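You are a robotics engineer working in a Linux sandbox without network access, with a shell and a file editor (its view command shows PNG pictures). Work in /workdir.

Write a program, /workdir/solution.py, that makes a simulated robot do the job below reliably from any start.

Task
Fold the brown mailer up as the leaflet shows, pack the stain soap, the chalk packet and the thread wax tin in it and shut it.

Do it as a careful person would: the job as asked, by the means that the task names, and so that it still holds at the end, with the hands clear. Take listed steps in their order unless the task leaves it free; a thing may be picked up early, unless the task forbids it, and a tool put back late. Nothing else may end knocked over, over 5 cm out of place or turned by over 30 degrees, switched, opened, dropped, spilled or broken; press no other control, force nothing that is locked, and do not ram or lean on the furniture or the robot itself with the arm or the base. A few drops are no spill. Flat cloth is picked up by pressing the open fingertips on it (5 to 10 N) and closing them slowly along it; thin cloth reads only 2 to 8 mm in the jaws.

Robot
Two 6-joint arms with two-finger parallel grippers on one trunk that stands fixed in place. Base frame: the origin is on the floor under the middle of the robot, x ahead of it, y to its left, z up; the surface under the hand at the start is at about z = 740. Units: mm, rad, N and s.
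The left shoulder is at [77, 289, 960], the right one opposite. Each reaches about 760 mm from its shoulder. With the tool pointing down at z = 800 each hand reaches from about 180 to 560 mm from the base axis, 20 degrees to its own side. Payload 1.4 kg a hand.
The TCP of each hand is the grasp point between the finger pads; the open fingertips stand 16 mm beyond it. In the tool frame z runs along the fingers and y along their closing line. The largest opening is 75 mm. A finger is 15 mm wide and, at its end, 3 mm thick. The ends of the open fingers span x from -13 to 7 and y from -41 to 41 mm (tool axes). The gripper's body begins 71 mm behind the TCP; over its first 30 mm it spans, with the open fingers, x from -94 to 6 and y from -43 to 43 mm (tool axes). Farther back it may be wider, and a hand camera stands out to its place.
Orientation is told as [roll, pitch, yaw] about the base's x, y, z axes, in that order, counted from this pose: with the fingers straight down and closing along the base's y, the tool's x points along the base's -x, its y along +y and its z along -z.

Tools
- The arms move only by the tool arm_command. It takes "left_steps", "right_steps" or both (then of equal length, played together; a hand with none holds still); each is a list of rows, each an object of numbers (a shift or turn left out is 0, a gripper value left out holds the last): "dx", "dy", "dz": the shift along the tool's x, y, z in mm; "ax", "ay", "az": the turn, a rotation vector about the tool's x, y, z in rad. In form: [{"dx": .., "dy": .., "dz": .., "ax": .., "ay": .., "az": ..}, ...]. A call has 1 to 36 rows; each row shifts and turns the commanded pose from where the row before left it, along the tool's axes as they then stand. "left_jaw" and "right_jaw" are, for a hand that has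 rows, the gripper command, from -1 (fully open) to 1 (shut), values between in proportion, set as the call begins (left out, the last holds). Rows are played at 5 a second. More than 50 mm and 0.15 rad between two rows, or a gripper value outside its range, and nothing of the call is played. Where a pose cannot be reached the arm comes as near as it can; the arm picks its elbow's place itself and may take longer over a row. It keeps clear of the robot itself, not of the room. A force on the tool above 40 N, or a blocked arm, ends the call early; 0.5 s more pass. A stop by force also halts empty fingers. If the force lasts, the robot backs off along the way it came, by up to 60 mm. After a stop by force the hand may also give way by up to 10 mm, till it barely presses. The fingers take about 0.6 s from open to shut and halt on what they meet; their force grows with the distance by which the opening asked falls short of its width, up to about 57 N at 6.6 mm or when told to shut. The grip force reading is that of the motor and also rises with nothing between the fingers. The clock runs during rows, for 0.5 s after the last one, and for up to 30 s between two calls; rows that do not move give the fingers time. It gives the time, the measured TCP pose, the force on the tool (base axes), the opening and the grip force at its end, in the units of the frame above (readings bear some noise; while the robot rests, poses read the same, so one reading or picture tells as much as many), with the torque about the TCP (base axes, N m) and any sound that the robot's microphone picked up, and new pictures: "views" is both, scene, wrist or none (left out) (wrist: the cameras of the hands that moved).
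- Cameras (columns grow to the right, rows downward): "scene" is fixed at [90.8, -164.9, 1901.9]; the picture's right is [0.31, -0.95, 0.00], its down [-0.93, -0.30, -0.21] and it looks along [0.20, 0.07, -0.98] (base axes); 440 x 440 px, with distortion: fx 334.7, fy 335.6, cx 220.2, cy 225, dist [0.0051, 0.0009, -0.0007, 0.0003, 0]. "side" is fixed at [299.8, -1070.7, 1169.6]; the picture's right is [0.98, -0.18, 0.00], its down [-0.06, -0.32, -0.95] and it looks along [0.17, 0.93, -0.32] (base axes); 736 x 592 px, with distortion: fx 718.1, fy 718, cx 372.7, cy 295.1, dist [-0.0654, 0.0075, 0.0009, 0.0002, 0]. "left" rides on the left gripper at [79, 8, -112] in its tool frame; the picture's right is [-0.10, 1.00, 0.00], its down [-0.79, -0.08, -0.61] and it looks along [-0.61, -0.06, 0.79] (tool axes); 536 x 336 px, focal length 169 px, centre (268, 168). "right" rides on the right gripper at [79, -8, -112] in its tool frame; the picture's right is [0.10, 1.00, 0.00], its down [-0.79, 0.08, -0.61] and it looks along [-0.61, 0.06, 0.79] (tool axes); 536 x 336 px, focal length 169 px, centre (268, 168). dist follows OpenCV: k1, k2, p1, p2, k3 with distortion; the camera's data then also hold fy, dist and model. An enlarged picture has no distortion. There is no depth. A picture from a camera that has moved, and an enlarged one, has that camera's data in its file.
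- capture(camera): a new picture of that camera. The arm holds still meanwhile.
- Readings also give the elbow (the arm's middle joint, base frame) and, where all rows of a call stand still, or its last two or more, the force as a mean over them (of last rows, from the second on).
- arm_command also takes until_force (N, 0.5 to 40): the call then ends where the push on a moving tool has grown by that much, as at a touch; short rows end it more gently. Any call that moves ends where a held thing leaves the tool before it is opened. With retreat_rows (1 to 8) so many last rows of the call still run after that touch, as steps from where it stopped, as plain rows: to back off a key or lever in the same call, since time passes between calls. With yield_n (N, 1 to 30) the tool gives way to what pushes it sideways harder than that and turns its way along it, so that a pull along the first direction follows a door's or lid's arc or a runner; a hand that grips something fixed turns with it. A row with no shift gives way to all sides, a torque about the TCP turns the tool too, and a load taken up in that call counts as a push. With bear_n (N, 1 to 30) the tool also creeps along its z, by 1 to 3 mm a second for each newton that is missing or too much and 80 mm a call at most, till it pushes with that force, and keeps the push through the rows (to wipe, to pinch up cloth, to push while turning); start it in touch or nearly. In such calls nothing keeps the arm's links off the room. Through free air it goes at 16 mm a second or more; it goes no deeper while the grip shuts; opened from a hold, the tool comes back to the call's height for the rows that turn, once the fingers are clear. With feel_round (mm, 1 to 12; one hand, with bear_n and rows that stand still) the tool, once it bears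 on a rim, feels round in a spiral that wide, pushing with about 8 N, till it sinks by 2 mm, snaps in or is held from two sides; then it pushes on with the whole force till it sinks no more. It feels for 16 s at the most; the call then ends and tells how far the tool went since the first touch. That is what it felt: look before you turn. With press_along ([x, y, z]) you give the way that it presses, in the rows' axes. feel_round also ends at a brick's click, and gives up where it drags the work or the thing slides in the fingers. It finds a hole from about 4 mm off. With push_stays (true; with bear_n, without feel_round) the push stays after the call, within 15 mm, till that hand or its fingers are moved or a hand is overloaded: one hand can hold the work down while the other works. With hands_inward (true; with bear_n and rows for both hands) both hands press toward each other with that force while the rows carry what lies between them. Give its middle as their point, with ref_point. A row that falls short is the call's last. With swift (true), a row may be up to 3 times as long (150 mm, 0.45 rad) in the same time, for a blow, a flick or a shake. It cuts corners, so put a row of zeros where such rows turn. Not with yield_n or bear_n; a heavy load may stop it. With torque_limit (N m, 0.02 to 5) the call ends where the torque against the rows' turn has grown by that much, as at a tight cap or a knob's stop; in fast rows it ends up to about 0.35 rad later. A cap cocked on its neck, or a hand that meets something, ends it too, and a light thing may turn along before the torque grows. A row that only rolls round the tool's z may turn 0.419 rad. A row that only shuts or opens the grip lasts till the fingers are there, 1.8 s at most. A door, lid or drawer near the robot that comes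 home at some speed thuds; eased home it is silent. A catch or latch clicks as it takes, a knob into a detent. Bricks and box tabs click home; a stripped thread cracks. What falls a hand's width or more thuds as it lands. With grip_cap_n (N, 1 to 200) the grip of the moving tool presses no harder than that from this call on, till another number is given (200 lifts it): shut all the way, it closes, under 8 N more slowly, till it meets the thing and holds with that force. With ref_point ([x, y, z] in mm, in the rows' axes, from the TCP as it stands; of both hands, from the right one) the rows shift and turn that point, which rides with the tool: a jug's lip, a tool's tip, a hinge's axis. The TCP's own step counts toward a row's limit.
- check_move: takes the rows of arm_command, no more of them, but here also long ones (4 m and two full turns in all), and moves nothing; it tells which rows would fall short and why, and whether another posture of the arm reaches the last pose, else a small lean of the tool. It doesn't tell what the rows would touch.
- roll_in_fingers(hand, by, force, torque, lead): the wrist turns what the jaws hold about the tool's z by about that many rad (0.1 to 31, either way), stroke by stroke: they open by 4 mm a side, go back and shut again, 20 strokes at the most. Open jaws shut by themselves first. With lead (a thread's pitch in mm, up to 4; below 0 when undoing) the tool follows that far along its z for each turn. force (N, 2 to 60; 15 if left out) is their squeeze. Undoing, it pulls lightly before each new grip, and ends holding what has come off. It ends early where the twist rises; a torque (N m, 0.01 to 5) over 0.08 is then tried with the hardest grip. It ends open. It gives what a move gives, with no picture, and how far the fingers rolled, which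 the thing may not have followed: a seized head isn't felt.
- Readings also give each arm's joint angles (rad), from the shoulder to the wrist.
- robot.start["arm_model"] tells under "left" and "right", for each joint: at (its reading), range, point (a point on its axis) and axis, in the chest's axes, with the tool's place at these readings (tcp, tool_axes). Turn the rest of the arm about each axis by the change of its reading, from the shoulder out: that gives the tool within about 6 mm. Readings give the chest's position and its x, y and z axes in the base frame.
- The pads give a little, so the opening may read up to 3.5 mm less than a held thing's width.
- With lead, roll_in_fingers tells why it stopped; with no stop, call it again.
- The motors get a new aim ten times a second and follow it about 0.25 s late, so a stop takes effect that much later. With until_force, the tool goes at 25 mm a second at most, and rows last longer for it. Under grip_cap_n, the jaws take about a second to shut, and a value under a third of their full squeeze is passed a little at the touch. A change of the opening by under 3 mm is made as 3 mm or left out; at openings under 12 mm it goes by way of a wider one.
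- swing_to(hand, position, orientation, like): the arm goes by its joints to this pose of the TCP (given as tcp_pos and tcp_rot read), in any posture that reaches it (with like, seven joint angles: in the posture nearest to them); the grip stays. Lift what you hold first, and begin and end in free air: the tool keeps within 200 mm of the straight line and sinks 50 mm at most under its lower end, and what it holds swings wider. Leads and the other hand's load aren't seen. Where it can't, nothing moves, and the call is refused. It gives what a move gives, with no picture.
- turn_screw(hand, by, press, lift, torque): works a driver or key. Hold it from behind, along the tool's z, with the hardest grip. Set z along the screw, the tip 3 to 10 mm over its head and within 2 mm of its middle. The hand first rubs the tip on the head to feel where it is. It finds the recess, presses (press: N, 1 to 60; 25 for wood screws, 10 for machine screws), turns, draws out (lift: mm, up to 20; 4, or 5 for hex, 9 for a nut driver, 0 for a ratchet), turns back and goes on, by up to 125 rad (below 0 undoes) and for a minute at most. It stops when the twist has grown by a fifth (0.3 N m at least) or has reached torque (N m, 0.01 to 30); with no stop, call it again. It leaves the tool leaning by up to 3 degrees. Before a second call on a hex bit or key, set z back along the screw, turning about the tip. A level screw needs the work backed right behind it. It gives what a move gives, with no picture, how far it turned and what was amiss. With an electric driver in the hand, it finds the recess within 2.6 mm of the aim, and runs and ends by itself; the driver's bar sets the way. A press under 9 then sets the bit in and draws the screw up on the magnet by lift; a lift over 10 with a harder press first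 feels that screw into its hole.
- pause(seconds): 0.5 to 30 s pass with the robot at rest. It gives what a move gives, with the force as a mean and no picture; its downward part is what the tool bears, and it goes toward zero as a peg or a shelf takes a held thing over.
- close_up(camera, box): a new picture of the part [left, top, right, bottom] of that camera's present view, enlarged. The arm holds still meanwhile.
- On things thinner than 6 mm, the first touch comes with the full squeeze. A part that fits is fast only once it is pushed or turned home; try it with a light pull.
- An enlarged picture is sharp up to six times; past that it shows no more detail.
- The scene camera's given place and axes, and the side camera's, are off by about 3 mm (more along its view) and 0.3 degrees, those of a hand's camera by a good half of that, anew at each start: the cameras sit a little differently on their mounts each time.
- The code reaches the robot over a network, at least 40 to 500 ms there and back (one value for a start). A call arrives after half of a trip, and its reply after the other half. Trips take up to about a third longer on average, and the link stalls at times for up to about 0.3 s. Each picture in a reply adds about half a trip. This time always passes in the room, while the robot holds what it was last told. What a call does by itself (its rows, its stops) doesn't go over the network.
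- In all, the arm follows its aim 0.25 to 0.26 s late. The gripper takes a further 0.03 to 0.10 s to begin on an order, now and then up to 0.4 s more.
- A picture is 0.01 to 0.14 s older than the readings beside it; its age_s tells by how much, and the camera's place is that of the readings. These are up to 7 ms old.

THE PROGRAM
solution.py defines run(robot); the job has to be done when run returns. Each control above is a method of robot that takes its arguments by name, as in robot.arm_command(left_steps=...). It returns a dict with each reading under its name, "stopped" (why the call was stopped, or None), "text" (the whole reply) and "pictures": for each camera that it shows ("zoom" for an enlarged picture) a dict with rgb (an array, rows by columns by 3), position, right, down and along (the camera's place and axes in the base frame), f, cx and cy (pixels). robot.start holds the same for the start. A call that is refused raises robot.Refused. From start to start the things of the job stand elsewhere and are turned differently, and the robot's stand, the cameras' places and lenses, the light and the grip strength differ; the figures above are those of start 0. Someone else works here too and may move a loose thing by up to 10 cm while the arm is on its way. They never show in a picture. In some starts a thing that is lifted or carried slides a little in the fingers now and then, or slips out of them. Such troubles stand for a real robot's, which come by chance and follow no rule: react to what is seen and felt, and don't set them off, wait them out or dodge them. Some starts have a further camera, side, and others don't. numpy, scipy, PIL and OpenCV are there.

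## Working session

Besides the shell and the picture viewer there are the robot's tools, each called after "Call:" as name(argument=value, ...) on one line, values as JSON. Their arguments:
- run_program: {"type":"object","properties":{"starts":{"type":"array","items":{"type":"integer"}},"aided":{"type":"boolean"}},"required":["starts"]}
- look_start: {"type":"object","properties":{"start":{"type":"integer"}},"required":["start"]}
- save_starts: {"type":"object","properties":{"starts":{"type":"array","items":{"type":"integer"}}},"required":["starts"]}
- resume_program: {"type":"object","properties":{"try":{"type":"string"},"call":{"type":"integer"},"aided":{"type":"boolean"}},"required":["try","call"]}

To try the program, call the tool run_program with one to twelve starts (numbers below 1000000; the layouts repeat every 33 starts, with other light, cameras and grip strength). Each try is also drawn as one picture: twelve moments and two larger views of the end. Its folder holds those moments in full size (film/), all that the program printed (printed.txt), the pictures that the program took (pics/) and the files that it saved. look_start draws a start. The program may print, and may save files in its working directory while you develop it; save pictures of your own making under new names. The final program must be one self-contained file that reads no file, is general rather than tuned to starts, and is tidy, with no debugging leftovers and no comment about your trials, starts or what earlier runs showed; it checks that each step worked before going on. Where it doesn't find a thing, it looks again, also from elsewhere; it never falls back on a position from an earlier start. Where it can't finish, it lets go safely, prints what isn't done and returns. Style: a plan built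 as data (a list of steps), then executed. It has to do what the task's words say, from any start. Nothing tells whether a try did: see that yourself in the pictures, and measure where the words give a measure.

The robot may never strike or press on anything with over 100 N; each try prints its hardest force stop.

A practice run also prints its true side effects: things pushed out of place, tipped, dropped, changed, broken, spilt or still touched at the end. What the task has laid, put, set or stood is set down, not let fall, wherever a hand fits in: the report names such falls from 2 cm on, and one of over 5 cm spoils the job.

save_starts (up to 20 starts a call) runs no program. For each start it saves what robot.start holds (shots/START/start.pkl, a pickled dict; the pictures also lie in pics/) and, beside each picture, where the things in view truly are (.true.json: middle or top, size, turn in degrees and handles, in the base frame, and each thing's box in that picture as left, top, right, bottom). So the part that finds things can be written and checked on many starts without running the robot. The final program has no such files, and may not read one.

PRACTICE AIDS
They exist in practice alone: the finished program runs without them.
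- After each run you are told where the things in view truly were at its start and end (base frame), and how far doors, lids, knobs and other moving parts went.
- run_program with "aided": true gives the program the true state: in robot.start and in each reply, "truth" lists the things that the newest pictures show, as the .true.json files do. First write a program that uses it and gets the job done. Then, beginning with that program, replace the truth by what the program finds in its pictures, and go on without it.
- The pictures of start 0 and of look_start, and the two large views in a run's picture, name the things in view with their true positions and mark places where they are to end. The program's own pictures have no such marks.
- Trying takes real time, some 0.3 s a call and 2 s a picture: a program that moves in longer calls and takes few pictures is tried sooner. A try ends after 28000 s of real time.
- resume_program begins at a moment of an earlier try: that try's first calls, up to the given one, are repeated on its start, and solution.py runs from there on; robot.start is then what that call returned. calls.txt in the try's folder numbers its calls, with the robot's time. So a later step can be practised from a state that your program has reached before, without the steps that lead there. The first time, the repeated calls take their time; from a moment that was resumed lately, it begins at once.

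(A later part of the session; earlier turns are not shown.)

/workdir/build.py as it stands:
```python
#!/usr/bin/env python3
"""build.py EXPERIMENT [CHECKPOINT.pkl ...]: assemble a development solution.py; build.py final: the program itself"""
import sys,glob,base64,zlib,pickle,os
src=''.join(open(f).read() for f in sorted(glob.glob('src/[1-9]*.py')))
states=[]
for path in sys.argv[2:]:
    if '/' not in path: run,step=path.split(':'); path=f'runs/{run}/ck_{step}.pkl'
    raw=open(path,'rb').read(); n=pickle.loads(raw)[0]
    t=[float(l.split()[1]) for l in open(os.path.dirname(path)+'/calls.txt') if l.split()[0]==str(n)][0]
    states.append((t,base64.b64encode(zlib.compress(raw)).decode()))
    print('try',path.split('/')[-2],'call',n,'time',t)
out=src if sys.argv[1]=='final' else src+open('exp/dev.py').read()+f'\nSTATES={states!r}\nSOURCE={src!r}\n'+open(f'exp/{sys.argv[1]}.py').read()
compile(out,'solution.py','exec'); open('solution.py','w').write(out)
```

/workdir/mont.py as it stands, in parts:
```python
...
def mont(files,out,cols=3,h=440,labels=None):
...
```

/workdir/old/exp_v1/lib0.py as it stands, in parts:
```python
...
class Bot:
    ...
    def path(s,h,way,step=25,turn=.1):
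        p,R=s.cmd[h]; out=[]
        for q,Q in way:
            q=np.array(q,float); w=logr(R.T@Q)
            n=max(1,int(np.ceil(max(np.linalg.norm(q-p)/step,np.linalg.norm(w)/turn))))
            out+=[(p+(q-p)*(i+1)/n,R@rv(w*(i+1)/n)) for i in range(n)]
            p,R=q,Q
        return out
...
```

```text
truly, at the start (base frame, mm): brown mailer middle [389.0, -210.0, 741.0], turned 141.0 degrees; stain soap middle [411.0, 41.0, 749.0], turned -168.0 degrees; brown mailer inside top [387.0, -213.0, 743.0], turned 141.0 degrees; chalk packet middle [504.0, 206.0, 748.0], turned 2.0 degrees; thread wax tin middle [469.0, -541.0, 748.0], turned 55.0 degrees; brown mailer back wall middle [328.0, -284.0, 741.0], turned to -0.0 degrees (shut 90.0, open 0.0); brown mailer lid middle [268.0, -357.0, 741.0], turned to -0.0 degrees (shut 90.0, open 0.0); brown mailer right back ear middle [231.0, -202.0, 741.0], turned to 0.0 degrees (shut 90.0, open 0.0); brown mailer right lid wing middle [177.0, -282.0, 741.0], turned to 0.0 degrees (shut 90.0, open 0.0); brown mailer left back ear middle [428.0, -364.0, 741.0], turned to 0.0 degrees (shut 90.0, open 0.0); brown mailer left lid wing middle [359.0, -432.0, 741.0], turned to 0.0 degrees (shut 90.0, open 0.0); brown mailer right outer wall middle [283.0, -122.0, 741.0], turned to 0.0 degrees (shut 90.0, open 0.0); brown mailer tuck flap middle [211.0, -427.0, 741.0], turned to -0.0 degrees (shut 90.0, open 0.0); brown mailer left outer wall middle [496.0, -298.0, 741.0], turned to 0.0 degrees (shut 90.0, open 0.0); brown mailer right wall top middle [253.0, -98.0, 741.0], turned to 0.0 degrees (shut 90.0, open 0.0); brown mailer front wall middle [450.0, -136.0, 741.0], turned to 0.0 degrees (shut 90.0, open 0.0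)
truly, at the end (base frame, mm): brown mailer middle [386.0, 17.0, 741.0], turned -89.0 degrees; stain soap middle [386.0, 78.0, 752.0], turned 177.0 degrees; brown mailer inside top [390.0, 17.0, 743.0], turned -89.0 degrees; chalk packet middle [370.0, 18.0, 751.0], turned -89.0 degrees; thread wax tin middle [415.0, -37.0, 751.0], turned 87.0 degrees; brown mailer left wall top middle [385.0, 117.0, 810.0], turned to 90.4 degrees (shut 90.0, open 0.0); brown mailer right wall top middle [388.0, -83.0, 811.0], turned to 89.0 degrees (shut 90.0, open 0.0); brown mailer left front ear middle [351.0, 117.0, 775.0], turned to 89.5 degrees (shut 90.0, open 0.0); brown mailer left outer wall middle [385.0, 121.0, 776.0], turned to 89.6 degrees (shut 90.0, open 0.0); brown mailer left lid wing middle [386.0, 109.0, 782.0], turned to 90.4 degrees (shut 90.0, open 0.0); brown mailer left inner wall middle [385.0, 114.0, 776.0], turned to 89.0 degrees (shut 90.0, open 0.0); brown mailer right front ear middle [354.0, -83.0, 775.0], turned to 89.5 degrees (shut 90.0, open 0.0); brown mailer right outer wall middle [388.0, -86.0, 776.0], turned to 89.6 degrees (shut 90.0, open 0.0); brown mailer right lid wing middle [389.0, -74.0, 782.0], turned to 91.4 degrees (shut 90.0, open 0.0); brown mailer left back ear middle [418.0, 118.0, 774.0], turned to 89.6 degrees (shut 90.0, open 0.0); brown mailer right inner wall middle [388.0, -79.0, 777.0], turned to 90.4 degrees (shut 90.0, open 0.0)
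truly, parts that move: brown mailer back wall turns from 90 (shut) to 0 (open) degrees: -0 at the start, -0.1 to 145.3 on the way, 90.8 at the end; brown mailer lid turns from 90 (shut) to 0 (open) degrees: -0 at the start, -11.3 to 91.5 on the way, 91.4 at the end; brown mailer right back ear turns from 90 (shut) to 0 (open) degrees: 0 at the start, -21.2 to 157.3 on the way, 89.6 at the end; brown mailer right lid wing turns from 90 (shut) to 0 (open) degrees: 0 at the start, 0 to 170.3 on the way, 91.4 at the end; brown mailer left back ear turns from 90 (shut) to 0 (open) degrees: 0 at the start, -21.2 to 160.6 on the way, 89.6 at the end; brown mailer left lid wing turns from 90 (shut) to 0 (open) degrees: 0 at the start, 0 to 168.2 on the way, 90.4 at the end; brown mailer right outer wall turns from 90 (shut) to 0 (open) degrees: 0 at the start, -0.1 to 90.4 on the way, 89.6 at the end; brown mailer tuck flap turns from 90 (shut) to 0 (open) degrees: -0 at the start, -1 to 115.7 on the way, 88.2 at the end
Trouble at 'slide the blank within reach': an arm was stopped in row 6 (right hand): the force on the tool passed its limit at 40 N (the readings are from after the stop).
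Trouble at 'roll the right side wall in': the right side wall's tabs have not clicked home.
The mailer is folded, packed and shut.

start 29: the program ran to its end; ended at 1340 s after 725 calls; force stops 0; side effects: none; picture: runs/142_start29/film.png
truly, at the start (base frame, mm): brown mailer middle [472.0, 50.0, 741.0], turned -177.0 degrees; stain soap middle [282.0, 207.0, 749.0], turned 7.0 degrees; brown mailer inside top [472.0, 46.0, 743.0], turned -177.0 degrees; chalk packet middle [607.0, 304.0, 748.0], turned 103.0 degrees; thread wax tin middle [374.0, -365.0, 748.0], turned 36.0 degrees; brown mailer right back ear middle [349.0, -51.0, 741.0], turned to 0.0 degrees (shut 90.0, open 0.0); brown mailer right front ear middle [340.0, 138.0, 741.0], turned to -0.0 degrees (shut 90.0, open 0.0); brown mailer right lid wing middle [363.0, -147.0, 741.0], turned to 0.0 degrees (shut 90.0, open 0.0); brown mailer front wall middle [467.0, 145.0, 741.0], turned to 0.0 degrees (shut 90.0, open 0.0); brown mailer right outer wall middle [334.0, 43.0, 741.0], turned to 0.0 degrees (shut 90.0, open 0.0); brown mailer right wall top middle [296.0, 42.0, 741.0], turned to 0.0 degrees (shut 90.0, open 0.0); brown mailer right inner wall middle [259.0, 40.0, 741.0], turned to 0.0 degrees (shut 90.0, open 0.0); brown mailer back wall middle [476.0, -47.0, 741.0], turned to -0.0 degrees (shut 90.0, open 0.0); brown mailer lid middle [480.0, -141.0, 741.0], turned to -0.0 degrees (shut 90.0, open 0.0); brown mailer tuck flap middle [484.0, -231.0, 741.0], turned to -0.0 degrees (shut 90.0, open 0.0); brown mailer left front ear middle [595.0, 150.0, 741.0], turned to -0.0 degrees (shut 90.0, open 0.0)
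truly, at the end (base frame, mm): brown mailer middle [368.0, 1.0, 741.0], turned -87.0 degrees; stain soap middle [367.0, 62.0, 752.0], turned -1.0 degrees; brown mailer inside top [372.0, 1.0, 743.0], turned -87.0 degrees; chalk packet middle [353.0, 0.0, 751.0], turned 93.0 degrees; thread wax tin middle [402.0, -49.0, 751.0], turned 81.0 degrees; brown mailer left wall top middle [362.0, 101.0, 810.0], turned to 90.6 degrees (shut 90.0, open 0.0); brown mailer right wall top middle [374.0, -99.0, 811.0], turned to 88.9 degrees (shut 90.0, open 0.0); brown mailer left front ear middle [328.0, 99.0, 775.0], turned to 89.7 degrees (shut 90.0, open 0.0); brown mailer right front ear middle [340.0, -101.0, 775.0], turned to 89.5 degrees (shut 90.0, open 0.0); brown mailer left outer wall middle [362.0, 104.0, 776.0], turned to 89.6 degrees (shut 90.0, open 0.0); brown mailer left lid wing middle [364.0, 92.0, 782.0], turned to 90.9 degrees (shut 90.0, open 0.0); brown mailer left inner wall middle [363.0, 97.0, 776.0], turned to 88.8 degrees (shut 90.0, open 0.0); brown mailer right outer wall middle [375.0, -103.0, 776.0], turned to 89.6 degrees (shut 90.0, open 0.0); brown mailer right lid wing middle [375.0, -91.0, 782.0], turned to 90.4 degrees (shut 90.0, open 0.0); brown mailer right inner wall middle [374.0, -95.0, 777.0], turned to 90.5 degrees (shut 90.0, open 0.0); brown mailer left back ear middle [396.0, 103.0, 774.0], turned to 89.6 degrees (shut 90.0, open 0.0)
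truly, parts that move: brown mailer right back ear turns from 90 (shut) to 0 (open) degrees: 0 at the start, -21.6 to 151.7 on the way, 89.6 at the end; brown mailer right front ear turns from 90 (shut) to 0 (open) degrees: -0 at the start, -16 to 154.2 on the way, 89.5 at the end; brown mailer right lid wing turns from 90 (shut) to 0 (open) degrees: 0 at the start, 0 to 168.2 on the way, 90.4 at the end; brown mailer front wall turns from 90 (shut) to 0 (open) degrees: 0 at the start, -1 to 142.3 on the way, 89.5 at the end; brown mailer right outer wall turns from 90 (shut) to 0 (open) degrees: 0 at the start, -0.1 to 90.4 on the way, 89.6 at the end; brown mailer right wall top turns from 90 (shut) to 0 (open) degrees: 0 at the start, -0.5 to 93.5 on the way, 88.9 at the end; brown mailer right inner wall turns from 90 (shut) to 0 (open) degrees: 0 at the start, 0 to 110.1 on the way, 90.5 at the end; brown mailer back wall turns from 90 (shut) to 0 (open) degrees: -0 at the start, -0 to 145.4 on the way, 90.8 at the end
Trouble at 'clear the table round the blank': the chalk packet is not between the fingers.
Trouble at 'fold the left ears in': the left front ear stands at 72 degrees.
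The mailer is folded, packed and shut.

start 30: the program ran to its end; ended at 1272 s after 727 calls; force stops 0; side effects: none; picture: runs/142_start30/film.png
truly, at the start (base frame, mm): brown mailer middle [445.0, -82.0, 741.0], turned 92.0 degrees; stain soap middle [234.0, 212.0, 749.0], turned 75.0 degrees; brown mailer inside top [441.0, -82.0, 743.0], turned 92.0 degrees; chalk packet middle [336.0, 290.0, 748.0], turned 115.0 degrees; thread wax tin middle [323.0, -316.0, 748.0], turned -172.0 degrees; brown mailer left back ear middle [354.0, -212.0, 741.0], turned to 0.0 degrees (shut 90.0, open 0.0); brown mailer right back ear middle [346.0, 43.0, 741.0], turned to 0.0 degrees (shut 90.0, open 0.0); brown mailer left lid wing middle [257.0, -206.0, 741.0], turned to 0.0 degrees (shut 90.0, open 0.0); brown mailer right lid wing middle [250.0, 30.0, 741.0], turned to 0.0 degrees (shut 90.0, open 0.0); brown mailer back wall middle [348.0, -85.0, 741.0], turned to -0.0 degrees (shut 90.0, open 0.0); brown mailer left outer wall middle [449.0, -220.0, 741.0], turned to 0.0 degrees (shut 90.0, open 0.0); brown mailer left wall top middle [450.0, -258.0, 741.0], turned to 0.0 degrees (shut 90.0, open 0.0); brown mailer right inner wall middle [438.0, 131.0, 741.0], turned to 0.0 degrees (shut 90.0, open 0.0); brown mailer right wall top middle [439.0, 94.0, 741.0], turned to 0.0 degrees (shut 90.0, open 0.0); brown mailer lid middle [254.0, -88.0, 741.0], turned to -0.0 degrees (shut 90.0, open 0.0); brown mailer right outer wall middle [440.0, 56.0, 741.0], turned to 0.0 degrees (shut 90.0, open 0.0)
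truly, at the end (base frame, mm): brown mailer middle [368.0, -4.0, 741.0], turned -92.0 degrees; stain soap middle [369.0, 56.0, 752.0], turned -4.0 degrees; brown mailer inside top [372.0, -4.0, 743.0], turned -92.0 degrees; chalk packet middle [353.0, -5.0, 751.0], turned 87.0 degrees; thread wax tin middle [399.0, -57.0, 751.0], turned -170.0 degrees; brown mailer right wall top middle [366.0, -104.0, 811.0], turned to 89.8 degrees (shut 90.0, open 0.0); brown mailer left wall top middle [371.0, 96.0, 811.0], turned to 90.0 degrees (shut 90.0, open 0.0); brown mailer right front ear middle [331.0, -103.0, 775.0], turned to 89.5 degrees (shut 90.0, open 0.0); brown mailer left front ear middle [337.0, 97.0, 775.0], turned to 89.5 degrees (shut 90.0, open 0.0); brown mailer right outer wall middle [366.0, -107.0, 776.0], turned to 89.6 degrees (shut 90.0, open 0.0); brown mailer right lid wing middle [367.0, -96.0, 782.0], turned to 89.9 degrees (shut 90.0, open 0.0); brown mailer right inner wall middle [366.0, -100.0, 777.0], turned to 89.6 degrees (shut 90.0, open 0.0); brown mailer left outer wall middle [371.0, 100.0, 776.0], turned to 89.6 degrees (shut 90.0, open 0.0); brown mailer left lid wing middle [372.0, 88.0, 782.0], turned to 89.5 degrees (shut 90.0, open 0.0); brown mailer left inner wall middle [371.0, 93.0, 777.0], turned to 89.4 degrees (shut 90.0, open 0.0); brown mailer right back ear middle [399.0, -105.0, 774.0], turned to 89.6 degrees (shut 90.0, open 0.0)
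truly, parts that move: brown mailer left back ear turns from 90 (shut) to 0 (open) degrees: 0 at the start, -23.1 to 151.4 on the way, 89.6 at the end; brown mailer right back ear turns from 90 (shut) to 0 (open) degrees: 0 at the start, -23.1 to 150.2 on the way, 89.6 at the end; brown mailer left lid wing turns from 90 (shut) to 0 (open) degrees: 0 at the start, 0 to 167.7 on the way, 89.5 at the end; brown mailer right lid wing turns from 90 (shut) to 0 (open) degrees: 0 at the start, 0 to 168.4 on the way, 89.9 at the end; brown mailer back wall turns from 90 (shut) to 0 (open) degrees: -0 at the start, -0.1 to 146 on the way, 90.8 at the end; brown mailer left outer wall turns from 90 (shut) to 0 (open) degrees: 0 at the start, -0.1 to 90.4 on the way, 89.6 at the end; brown mailer left wall top turns from 90 (shut) to 0 (open) degrees: 0 at the start, 0 to 98.1 on the way, 90 at the end; brown mailer right inner wall turns from 90 (shut) to 0 (open) degrees: 0 at the start, -0.1 to 118.1 on the way, 89.6 at the end
The mailer is folded, packed and shut.

start 31: the program ran to its end; ended at 1239 s after 684 calls; force stops 0; side effects: none; picture: runs/142_start31/film.png
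truly, at the start (base frame, mm): brown mailer middle [440.0, -158.0, 741.0], turned 51.0 degrees; stain soap middle [466.0, 312.0, 749.0], turned 175.0 degrees; brown mailer inside top [437.0, -155.0, 743.0], turned 51.0 degrees; chalk packet middle [687.0, -16.0, 748.0], turned 134.0 degrees; thread wax tin middle [420.0, -449.0, 748.0], turned 168.0 degrees; brown mailer left outer wall middle [354.0, -265.0, 741.0], turned to 0.0 degrees (shut 90.0, open 0.0); brown mailer left wall top middle [330.0, -295.0, 741.0], turned to 0.0 degrees (shut 90.0, open 0.0); brown mailer left front ear middle [434.0, -317.0, 741.0], turned to -0.0 degrees (shut 90.0, open 0.0); brown mailer left inner wall middle [307.0, -324.0, 741.0], turned to 0.0 degrees (shut 90.0, open 0.0); brown mailer left back ear middle [287.0, -198.0, 741.0], turned to 0.0 degrees (shut 90.0, open 0.0); brown mailer front wall middle [515.0, -218.0, 741.0], turned to 0.0 degrees (shut 90.0, open 0.0); brown mailer tuck flap middle [221.0, 18.0, 741.0], turned to -0.0 degrees (shut 90.0, open 0.0); brown mailer right lid wing middle [365.0, 54.0, 741.0], turned to 0.0 degrees (shut 90.0, open 0.0); brown mailer lid middle [292.0, -39.0, 741.0], turned to -0.0 degrees (shut 90.0, open 0.0); brown mailer back wall middle [365.0, -98.0, 741.0], turned to -0.0 degrees (shut 90.0, open 0.0); brown mailer left lid wing middle [218.0, -130.0, 741.0], turned to 0.0 degrees (shut 90.0, open 0.0)
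truly, at the end (base frame, mm): brown mailer middle [382.0, -3.0, 741.0], turned -91.0 degrees; stain soap middle [382.0, 53.0, 752.0], turned 178.0 degrees; brown mailer inside top [386.0, -3.0, 743.0], turned -91.0 degrees; chalk packet middle [363.0, -7.0, 751.0], turned 89.0 degrees; thread wax tin middle [410.0, -56.0, 751.0], turned -171.0 degrees; brown mailer right wall top middle [381.0, -103.0, 811.0], turned to 89.2 degrees (shut 90.0, open 0.0); brown mailer left wall top middle [384.0, 97.0, 810.0], turned to 90.6 degrees (shut 90.0, open 0.0); brown mailer left front ear middle [350.0, 98.0, 775.0], turned to 89.5 degrees (shut 90.0, open 0.0); brown mailer right front ear middle [347.0, -102.0, 775.0], turned to 89.5 degrees (shut 90.0, open 0.0); brown mailer left outer wall middle [384.0, 101.0, 776.0], turned to 89.6 degrees (shut 90.0, open 0.0); brown mailer right outer wall middle [381.0, -106.0, 776.0], turned to 89.6 degrees (shut 90.0, open 0.0); brown mailer left lid wing middle [385.0, 89.0, 782.0], turned to 90.4 degrees (shut 90.0, open 0.0); brown mailer right lid wing middle [382.0, -95.0, 782.0], turned to 90.1 degrees (shut 90.0, open 0.0); brown mailer left inner wall middle [384.0, 94.0, 776.0], turned to 88.8 degrees (shut 90.0, open 0.0); brown mailer right inner wall middle [381.0, -99.0, 777.0], turned to 90.2 degrees (shut 90.0, open 0.0); brown mailer right back ear middle [414.0, -103.0, 774.0], turned to 89.6 degrees (shut 90.0, open 0.0)
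truly, parts that move: brown mailer left outer wall turns from 90 (shut) to 0 (open) degrees: 0 at the start, -0.1 to 90.4 on the way, 89.6 at the end; brown mailer left wall top turns from 90 (shut) to 0 (open) degrees: 0 at the start, -0.1 to 98.5 on the way, 90.6 at the end; brown mailer left front ear turns from 90 (shut) to 0 (open) degrees: -0 at the start, -14.9 to 153.4 on the way, 89.5 at the end; brown mailer left inner wall turns from 90 (shut) to 0 (open) degrees: 0 at the start, -0.1 to 107.9 on the way, 88.8 at the end; brown mailer left back ear turns from 90 (shut) to 0 (open) degrees: 0 at the start, -20.3 to 157.1 on the way, 89.6 at the end; brown mailer front wall turns from 90 (shut) to 0 (open) degrees: 0 at the start, -0.2 to 142.2 on the way, 89.4 at the end; brown mailer tuck flap turns from 90 (shut) to 0 (open) degrees: -0 at the start, -0.5 to 120.1 on the way, 88.3 at the end; brown mailer right lid wing turns from 90 (shut) to 0 (open) degrees: 0 at the start, 0 to 169 on the way, 90.1 at the end
The mailer is folded, packed and shut.
```

```bash
cd /workdir && cp solution.py old/final_142.py && ls runs/142_start20 runs/142_start20/film && python3 -c "
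from PIL import Image
print(Image.open('runs/142_start20/film.png').size)"; cat mont.py; ls runs/142_start20/pics | wc -l; df -h /workdir | tail -1
```

```text
runs/142_start20:
calls.txt
film
film.png
pics
printed.txt
solution.py

runs/142_start20/film:
00_0s.png
01_40s.png
02_95s.png
03_125s.png
04_181s.png
05_284s.png
06_411s.png
07_646s.png
08_773s.png
09_904s.png
10_1113s.png
11_1270s.png
(1280, 1000)
import sys,cv2,numpy as np
def mont(files,out,cols=3,h=440,labels=None):
    ims=[]
    for i,f in enumerate(files):
        im=cv2.imread(f) if isinstance(f,str) else f
        im=cv2.resize(im,(int(im.shape[1]*h/im.shape[0]),h),interpolation=cv2.INTER_AREA if im.shape[0]>h else cv2.INTER_CUBIC)
        lab=labels[i] if labels else (f.split('/')[-1][:-4] if isinstance(f,str) else str(i))
        cv2.putText(im,lab,(3,16),0,.55,(0,255,255),1,cv2.LINE_AA)
        ims.append(im)
    rows=[np.hstack(ims[i:i+cols]) for i in range(0,len(ims),cols)]
    W=max(r.shape[1] for r in rows)
    cv2.imwrite(out,np.vstack([np.pad(r,((0,0),(0,W-r.shape[1]),(0,0))) for r in rows]))
if __name__=='__main__':
    mont(sys.argv[4:],sys.argv[1],int(sys.argv[2]),int(sys.argv[3]))
216
/dev/vda        252G   11G   71G  14% /
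```

View /workdir/runs/142_start21/film.png

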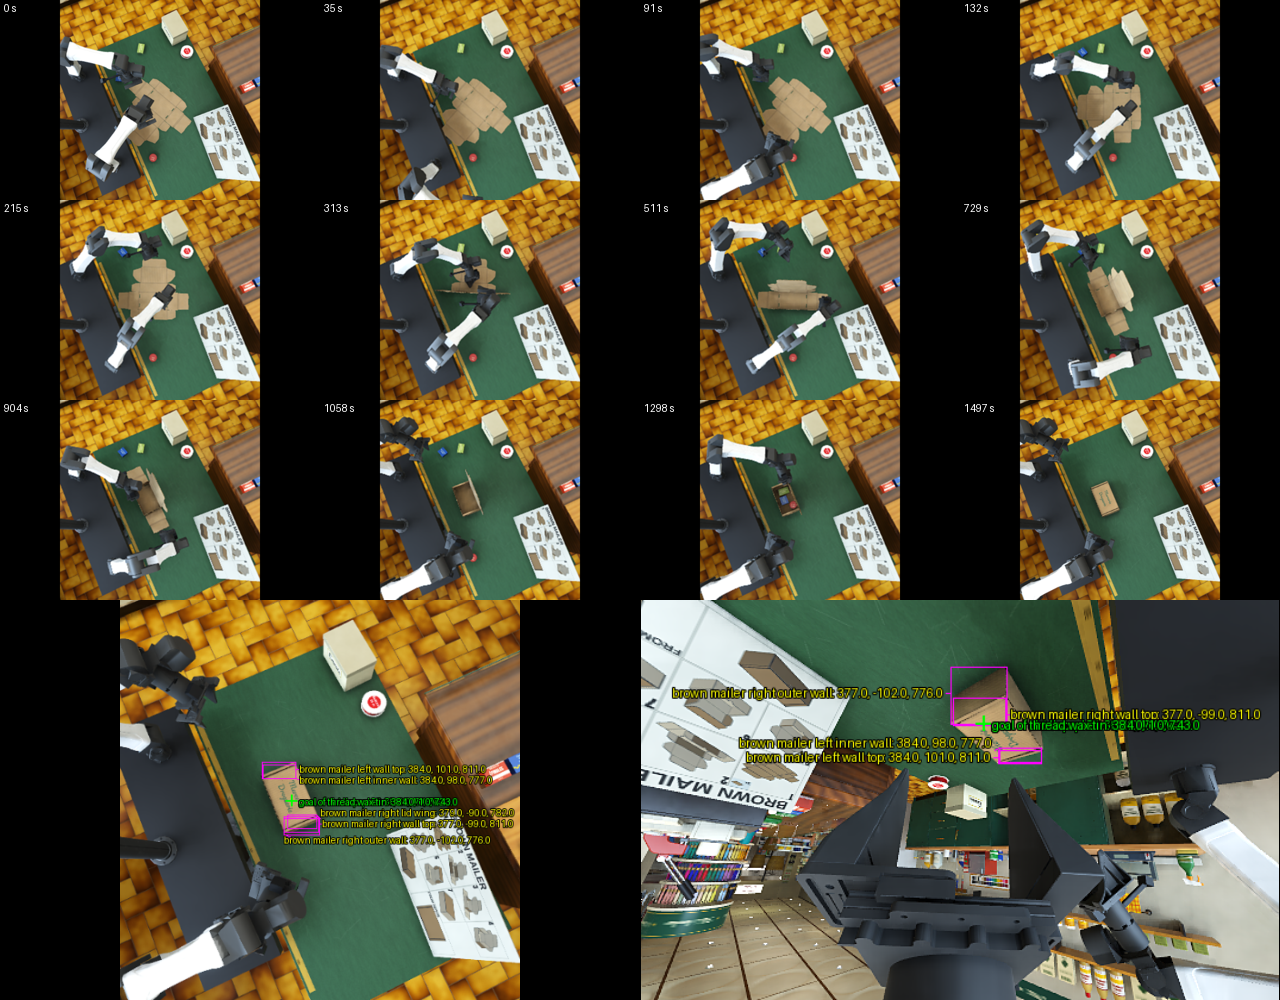

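```bash
cd /workdir && ls runs/142_start20/pics | tail -8; F=""; for s in $(seq 20 31); do f=$(ls runs/142_start$s/pics/*.png | tail -1); F="$F $f"; done; python3 - $F <<'EOF'
import sys; sys.path.insert(0,'.')
from mont import mont
fs=sys.argv[1:]
mont(fs,'v/a.png',4,260,[f.split('/')[1][4:]+' '+f.split('/')[-1][:-4] for f in fs])
EOF
```

```text
706_zoom.json
706_zoom.png
756_zoom.json
756_zoom.png
757_zoom.json
757_zoom.png
758_zoom.json
758_zoom.png
```

View /workdir/v/a.png

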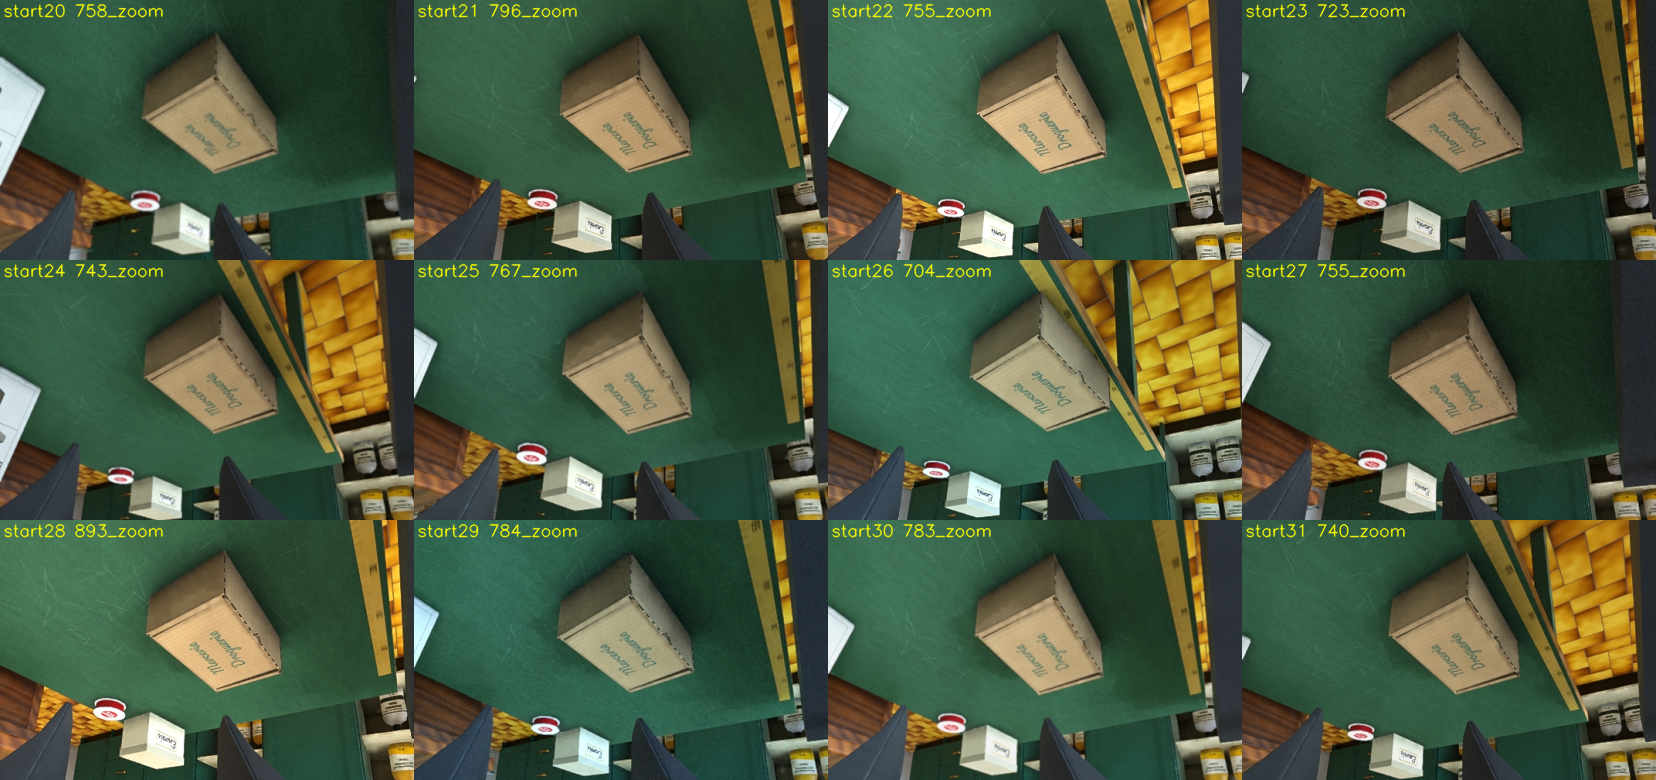

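```bash
cd /workdir && head -5 runs/142_start21/calls.txt | cut -c1-250; grep -n "passed its limit\|stopped" runs/142_start21/calls.txt | cut -c1-250 | head -20; echo; grep -n "passed its limit" runs/142_start28/calls.txt | cut -c1-250; ls runs/142_start21/pics/*.png | tail -45 | xargs -n1 basename | tr '\n' ' '
```

```text
1 3.9 s arm_command
2 5.0 s swing_to
3 6.0 s swing_to
4 6.3 s capture
5 7.0 s close_up

332_zoom.png 356_zoom.png 357_zoom.png 358_zoom.png 413_zoom.png 414_zoom.png 415_zoom.png 474_zoom.png 475_zoom.png 476_zoom.png 527_zoom.png 528_zoom.png 529_zoom.png 530_zoom.png 532_left.png 555_left.png 561_zoom.png 562_zoom.png 564_left.png 587_left.png 592_zoom.png 593_zoom.png 596_right.png 598_right.png 612_right.png 616_zoom.png 618_right.png 630_zoom.png 631_scene.png 632_zoom.png 634_right.png 657_right.png 662_zoom.png 663_zoom.png 664_zoom.png 665_zoom.png 703_zoom.png 704_zoom.png 705_zoom.png 743_zoom.png 744_zoom.png 745_zoom.png 794_zoom.png 795_zoom.png 796_zoom.png 
```

```bash
cd /workdir && P=runs/142_start21/pics; python3 mont.py v/a.png 3 380 $P/593_zoom.png $P/596_right.png $P/598_right.png $P/612_right.png $P/616_zoom.png $P/618_right.png $P/630_zoom.png $P/631_scene.png $P/634_right.png; sed -n 545,600p runs/142_start21/calls.txt | tr '\n' ';'; cat $P/596_right.json | head -30 | tr -d '\n '
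```

```text
545 1185.3 s arm_command;546 1186.4 s arm_command;547 1187.5 s arm_command;548 1190.8 s arm_command;549 1192.1 s arm_command;550 1194.2 s arm_command;551 1196.0 s arm_command;552 1197.2 s arm_command;553 1198.2 s arm_command;554 1200.0 s arm_command;555 1202.3 s arm_command;556 1202.7 s capture;557 1205.9 s arm_command;558 1206.9 s swing_to;559 1207.9 s swing_to;560 1208.4 s close_up;561 1213.2 s arm_command;562 1213.5 s capture;563 1215.5 s arm_command;564 1216.9 s arm_command;565 1218.1 s arm_command;566 1219.2 s arm_command;567 1220.6 s arm_command;568 1221.8 s arm_command;569 1223.5 s arm_command;570 1225.7 s arm_command;571 1229.3 s arm_command;572 1230.4 s swing_to;573 1231.5 s swing_to;574 1231.8 s close_up;575 1232.4 s capture;576 1233.1 s close_up;577 1238.0 s arm_command;578 1238.4 s capture;579 1240.4 s arm_command;580 1241.9 s arm_command;581 1243.2 s arm_command;582 1244.3 s arm_command;583 1245.4 s arm_command;584 1248.7 s arm_command;585 1249.9 s arm_command;586 1252.8 s arm_command;587 1254.5 s arm_command;588 1256.9 s arm_command;589 1258.7 s arm_command;590 1259.9 s arm_command;591 1261.1 s arm_command;592 1262.4 s arm_command;593 1263.5 s arm_command;594 1264.7 s arm_command;595 1265.7 s arm_command;596 1267.2 s arm_command;597 1268.4 s arm_command;598 1270.2 s arm_command;599 1272.5 s arm_command;600 1274.3 s arm_command;{"position":[234.9,-205.9,888.4],"right":[0.9497,0.2463,-0.1937],"down":[0.2546,-0.2466,0.9351],"along":[0.1825,-0.9373,-0.2969],"f":168.7,"cx":268.0,"cy":168.0,"age_s":0.043}
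```

View /workdir/v/a.png

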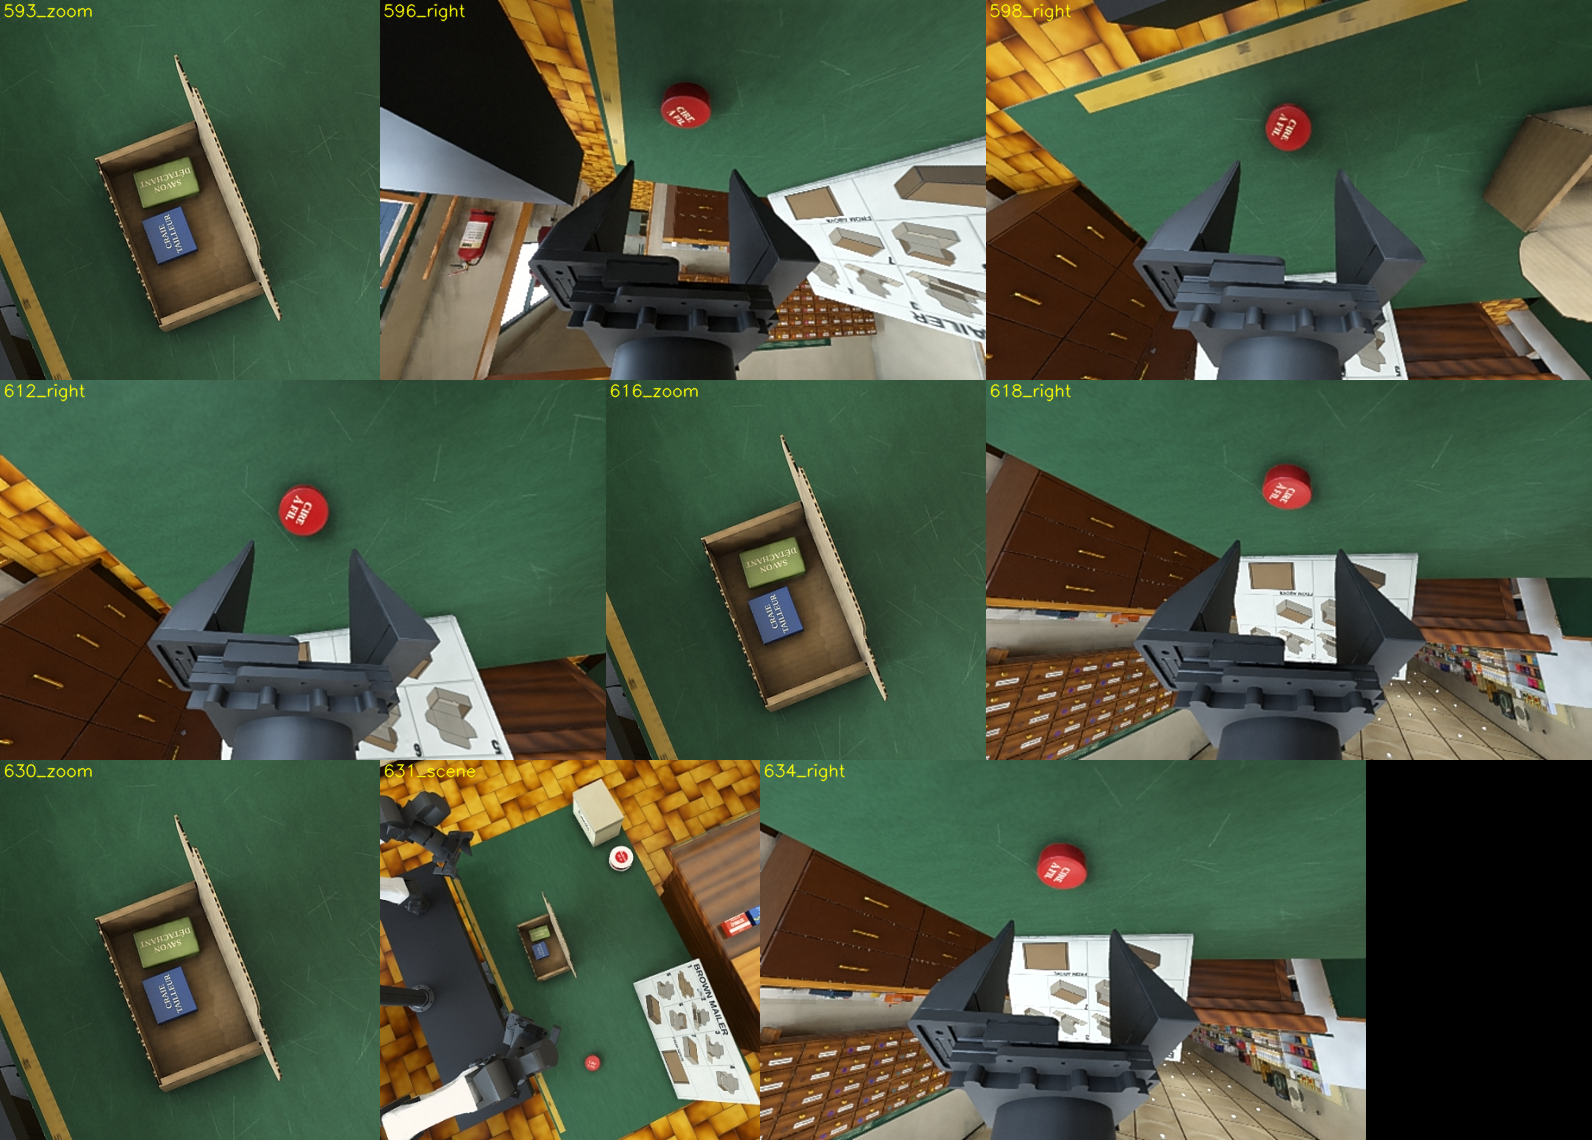

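```bash
cd /workdir && cat exp/all.py && python3 build.py all
```

```text
def experiment(work,nxt):
    global TRACE,HOLDS
    HOLDS=True
    TRACE=lambda f,l,n: 1 if f in ('curl_flap','roll_side','squeeze','catch','press','hold_side','fold_ear') else 0
    steps(work,nxt)
```

Call:
run_program(starts=[53,54,55,56,57,58,59,60,61,62,63,64], aided=true)

```text
start 53: the program ran to its end; ended at 1244 s after 702 calls; force stops 0; side effects: none; picture: runs/143_start53/film.png
truly, at the start (base frame, mm): brown mailer middle [475.0, -32.0, 741.0], turned -8.0 degrees; stain soap middle [205.0, 182.0, 749.0], turned -85.0 degrees; brown mailer inside top [476.0, -28.0, 743.0], turned -8.0 degrees; chalk packet middle [383.0, 372.0, 748.0], turned -98.0 degrees; thread wax tin middle [473.0, -291.0, 748.0], turned 171.0 degrees; brown mailer left front ear middle [336.0, -109.0, 741.0], turned to -0.0 degrees (shut 90.0, open 0.0); brown mailer left back ear middle [361.0, 79.0, 741.0], turned to 0.0 degrees (shut 90.0, open 0.0); brown mailer left lid wing middle [383.0, 173.0, 741.0], turned to 0.0 degrees (shut 90.0, open 0.0); brown mailer left outer wall middle [338.0, -14.0, 741.0], turned to 0.0 degrees (shut 90.0, open 0.0); brown mailer left wall top middle [301.0, -9.0, 741.0], turned to 0.0 degrees (shut 90.0, open 0.0); brown mailer left inner wall middle [264.0, -4.0, 741.0], turned to 0.0 degrees (shut 90.0, open 0.0); brown mailer front wall middle [462.0, -127.0, 741.0], turned to 0.0 degrees (shut 90.0, open 0.0); brown mailer back wall middle [488.0, 63.0, 741.0], turned to -0.0 degrees (shut 90.0, open 0.0); brown mailer lid middle [500.0, 157.0, 741.0], turned to -0.0 degrees (shut 90.0, open 0.0); brown mailer tuck flap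 middle [512.0, 247.0, 741.0], turned to -0.0 degrees (shut 90.0, open 0.0); brown mailer right front ear middle [589.0, -143.0, 741.0], turned to -0.0 degrees (shut 90.0, open 0.0)
truly, at the end (base frame, mm): brown mailer middle [370.0, -1.0, 741.0], turned -90.0 degrees; stain soap middle [372.0, 58.0, 752.0], turned -1.0 degrees; brown mailer inside top [374.0, -1.0, 743.0], turned -90.0 degrees; chalk packet middle [356.0, -3.0, 751.0], turned -90.0 degrees; thread wax tin middle [403.0, -55.0, 751.0], turned 169.0 degrees; brown mailer left wall top middle [369.0, 99.0, 810.0], turned to 90.6 degrees (shut 90.0, open 0.0); brown mailer right wall top middle [370.0, -102.0, 811.0], turned to 88.7 degrees (shut 90.0, open 0.0); brown mailer left front ear middle [335.0, 98.0, 775.0], turned to 89.5 degrees (shut 90.0, open 0.0); brown mailer right front ear middle [336.0, -102.0, 775.0], turned to 89.5 degrees (shut 90.0, open 0.0); brown mailer left outer wall middle [369.0, 102.0, 776.0], turned to 89.6 degrees (shut 90.0, open 0.0); brown mailer left lid wing middle [370.0, 90.0, 782.0], turned to 90.8 degrees (shut 90.0, open 0.0); brown mailer right outer wall middle [370.0, -105.0, 776.0], turned to 89.6 degrees (shut 90.0, open 0.0); brown mailer right lid wing middle [371.0, -93.0, 782.0], turned to 90.7 degrees (shut 90.0, open 0.0); brown mailer left inner wall middle [369.0, 95.0, 776.0], turned to 88.8 degrees (shut 90.0, open 0.0); brown mailer right inner wall middle [370.0, -98.0, 777.0], turned to 90.7 degrees (shut 90.0, open 0.0); brown mailer left back ear middle [402.0, 99.0, 774.0], turned to 89.6 degrees (shut 90.0, open 0.0)
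truly, parts that move: brown mailer left front ear turns from 90 (shut) to 0 (open) degrees: -0 at the start, -11.6 to 152.5 on the way, 89.5 at the end; brown mailer left back ear turns from 90 (shut) to 0 (open) degrees: 0 at the start, -22 to 159.4 on the way, 89.6 at the end; brown mailer left lid wing turns from 90 (shut) to 0 (open) degrees: 0 at the start, 0 to 170 on the way, 90.8 at the end; brown mailer left outer wall turns from 90 (shut) to 0 (open) degrees: 0 at the start, -0.1 to 90.4 on the way, 89.6 at the end; brown mailer left wall top turns from 90 (shut) to 0 (open) degrees: 0 at the start, 0 to 99.4 on the way, 90.6 at the end; brown mailer left inner wall turns from 90 (shut) to 0 (open) degrees: 0 at the start, -0.1 to 107.3 on the way, 88.8 at the end; brown mailer front wall turns from 90 (shut) to 0 (open) degrees: 0 at the start, -1.5 to 140.6 on the way, 89.3 at the end; brown mailer back wall turns from 90 (shut) to 0 (open) degrees: -0 at the start, -0 to 145.6 on the way, 91.1 at the end

start 54: the program ran to its end; ended at 1278 s after 705 calls; force stops 0; side effects: none; picture: runs/143_start54/film.png
truly, at the start (base frame, mm): brown mailer middle [455.0, -66.0, 741.0], turned 115.0 degrees; stain soap middle [506.0, 367.0, 749.0], turned -124.0 degrees; brown mailer inside top [452.0, -68.0, 743.0], turned 115.0 degrees; chalk packet middle [277.0, 228.0, 748.0], turned 60.0 degrees; thread wax tin middle [267.0, -374.0, 748.0], turned -40.0 degrees; brown mailer right inner wall middle [367.0, 128.0, 741.0], turned to 0.0 degrees (shut 90.0, open 0.0); brown mailer right wall top middle [382.0, 94.0, 741.0], turned to 0.0 degrees (shut 90.0, open 0.0); brown mailer right back ear middle [316.0, 11.0,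 741.0], turned to 0.0 degrees (shut 90.0, open 0.0); brown mailer right outer wall middle [398.0, 60.0, 741.0], turned to 0.0 degrees (shut 90.0, open 0.0); brown mailer lid middle [282.0, -145.0, 741.0], turned to -0.0 degrees (shut 90.0, open 0.0); brown mailer right lid wing middle [233.0, -38.0, 741.0], turned to 0.0 degrees (shut 90.0, open 0.0); brown mailer right front ear middle [488.0, 89.0, 741.0], turned to -0.0 degrees (shut 90.0, open 0.0); brown mailer back wall middle [368.0, -106.0, 741.0], turned to -0.0 degrees (shut 90.0, open 0.0); brown mailer tuck flap middle [200.0, -183.0, 741.0], turned to -0.0 degrees (shut 90.0, open 0.0); brown mailer left lid wing middle [331.0, -253.0, 741.0], turned to 0.0 degrees (shut 90.0, open 0.0); brown mailer left back ear middle [422.0, -221.0, 741.0], turned to 0.0 degrees (shut 90.0, open 0.0)
truly, at the end (base frame, mm): brown mailer middle [387.0, -5.0, 741.0], turned -94.0 degrees; stain soap middle [396.0, 55.0, 752.0], turned 172.0 degrees; brown mailer inside top [391.0, -5.0, 743.0], turned -94.0 degrees; chalk packet middle [370.0, -4.0, 751.0], turned 86.0 degrees; thread wax tin middle [411.0, -61.0, 751.0], turned 33.0 degrees; brown mailer right wall top middle [380.0, -104.0, 811.0], turned to 88.8 degrees (shut 90.0, open 0.0); brown mailer left wall top middle [394.0, 95.0, 811.0], turned to 89.8 degrees (shut 90.0, open 0.0); brown mailer right front ear middle [346.0, -102.0, 775.0], turned to 89.5 degrees (shut 90.0, open 0.0); brown mailer right outer wall middle [379.0, -108.0, 776.0], turned to 89.6 degrees (shut 90.0, open 0.0); brown mailer left front ear middle [360.0, 98.0, 775.0], turned to 89.6 degrees (shut 90.0, open 0.0); brown mailer right lid wing middle [382.0, -96.0, 782.0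], turned to 90.2 degrees (shut 90.0, open 0.0); brown mailer right inner wall middle [380.0, -101.0, 777.0], turned to 90.7 degrees (shut 90.0, open 0.0); brown mailer left outer wall middle [394.0, 99.0, 776.0], turned to 89.6 degrees (shut 90.0, open 0.0); brown mailer left lid wing middle [395.0, 87.0, 782.0], turned to 89.8 degrees (shut 90.0, open 0.0); brown mailer left inner wall middle [394.0, 92.0, 777.0], turned to 89.6 degrees (shut 90.0, open 0.0); brown mailer right back ear middle [413.0, -107.0, 774.0], turned to 89.6 degrees (shut 90.0, open 0.0)
truly, parts that move: brown mailer right inner wall turns from 90 (shut) to 0 (open) degrees: 0 at the start, -0.1 to 110.6 on the way, 90.7 at the end; brown mailer right wall top turns from 90 (shut) to 0 (open) degrees: 0 at the start, -0.6 to 97.6 on the way, 88.8 at the end; brown mailer right back ear turns from 90 (shut) to 0 (open) degrees: 0 at the start, -26.8 to 162 on the way, 89.6 at the end; brown mailer right outer wall turns from 90 (shut) to 0 (open) degrees: 0 at the start, -0.1 to 90.7 on the way, 89.6 at the end; brown mailer lid turns from 90 (shut) to 0 (open) degrees: -0 at the start, -11.6 to 91.5 on the way, 91.5 at the end; brown mailer right lid wing turns from 90 (shut) to 0 (open) degrees: 0 at the start, 0 to 168.4 on the way, 90.2 at the end; brown mailer right front ear turns from 90 (shut) to 0 (open) degrees: -0 at the start, -15 to 154.5 on the way, 89.5 at the end; brown mailer back wall turns from 90 (shut) to 0 (open) degrees: -0 at the start, -0.1 to 147.2 on the way, 90.7 at the end
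Trouble at 'fold the right ears in': the right front ear stands at 71 degrees.

start 55: the program ran to its end; ended at 1295 s after 693 calls; force stops 0; side effects: none; picture: runs/143_start55/film.png
truly, at the start (base frame, mm): brown mailer middle [451.0, -63.0, 741.0], turned -76.0 degrees; stain soap middle [480.0, 291.0, 749.0], turned 29.0 degrees; brown mailer inside top [454.0, -62.0, 743.0], turned -76.0 degrees; chalk packet middle [311.0, 318.0, 748.0], turned -92.0 degrees; thread wax tin middle [371.0, -402.0, 748.0], turned -84.0 degrees; brown mailer front wall middle [357.0, -86.0, 741.0], turned to 0.0 degrees (shut 90.0, open 0.0); brown mailer right front ear middle [389.0, -209.0, 741.0], turned to -0.0 degrees (shut 90.0, open 0.0); brown mailer left inner wall middle [400.0, 144.0, 741.0], turned to 0.0 degrees (shut 90.0, open 0.0); brown mailer left front ear middle [328.0, 38.0, 741.0], turned to -0.0 degrees (shut 90.0, open 0.0); brown mailer left wall top middle [409.0, 108.0, 741.0], turned to 0.0 degrees (shut 90.0, open 0.0); brown mailer right outer wall middle [483.0, -197.0, 741.0], turned to 0.0 degrees (shut 90.0, open 0.0); brown mailer left outer wall middle [418.0, 71.0, 741.0], turned to 0.0 degrees (shut 90.0, open 0.0); brown mailer right wall top middle [492.0, -234.0, 741.0], turned to 0.0 degrees (shut 90.0, open 0.0); brown mailer right inner wall middle [501.0, -270.0, 741.0], turned to 0.0 degrees (shut 90.0, open 0.0); brown mailer back wall middle [544.0, -40.0, 741.0], turned to -0.0 degrees (shut 90.0, open 0.0); brown mailer left back ear middle [512.0, 83.0, 741.0], turned to 0.0 degrees (shut 90.0, open 0.0)
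truly, at the end (base frame, mm): brown mailer middle [386.0, -4.0, 741.0], turned -90.0 degrees; stain soap middle [393.0, 53.0, 752.0], turned -2.0 degrees; brown mailer inside top [390.0, -4.0, 743.0], turned -90.0 degrees; chalk packet middle [370.0, -5.0, 751.0], turned 180.0 degrees; thread wax tin middle [417.0, -59.0, 751.0], turned -67.0 degrees; brown mailer right wall top middle [386.0, -105.0, 811.0], turned to 89.9 degrees (shut 90.0, open 0.0); brown mailer left wall top middle [386.0, 96.0, 811.0], turned to 90.3 degrees (shut 90.0, open 0.0); brown mailer right front ear middle [352.0, -104.0, 775.0], turned to 89.5 degrees (shut 90.0, open 0.0); brown mailer left front ear middle [352.0, 96.0, 775.0], turned to 89.5 degrees (shut 90.0, open 0.0); brown mailer right outer wall middle [386.0, -108.0, 776.0], turned to 89.6 degrees (shut 90.0, open 0.0); brown mailer right lid wing middle [387.0, -96.0, 782.0], turned to 90.5 degrees (shut 90.0, open 0.0); brown mailer left outer wall middle [386.0, 99.0, 776.0], turned to 89.6 degrees (shut 90.0, open 0.0); brown mailer left lid wing middle [387.0, 87.0, 782.0], turned to 91.2 degrees (shut 90.0, open 0.0); brown mailer right inner wall middle [386.0, -101.0, 777.0], turned to 89.5 degrees (shut 90.0, open 0.0); brown mailer left inner wall middle [386.0, 92.0, 776.0], turned to 89.1 degrees (shut 90.0, open 0.0); brown mailer right back ear middle [420.0, -104.0, 774.0], turned to 89.6 degrees (shut 90.0, open 0.0)
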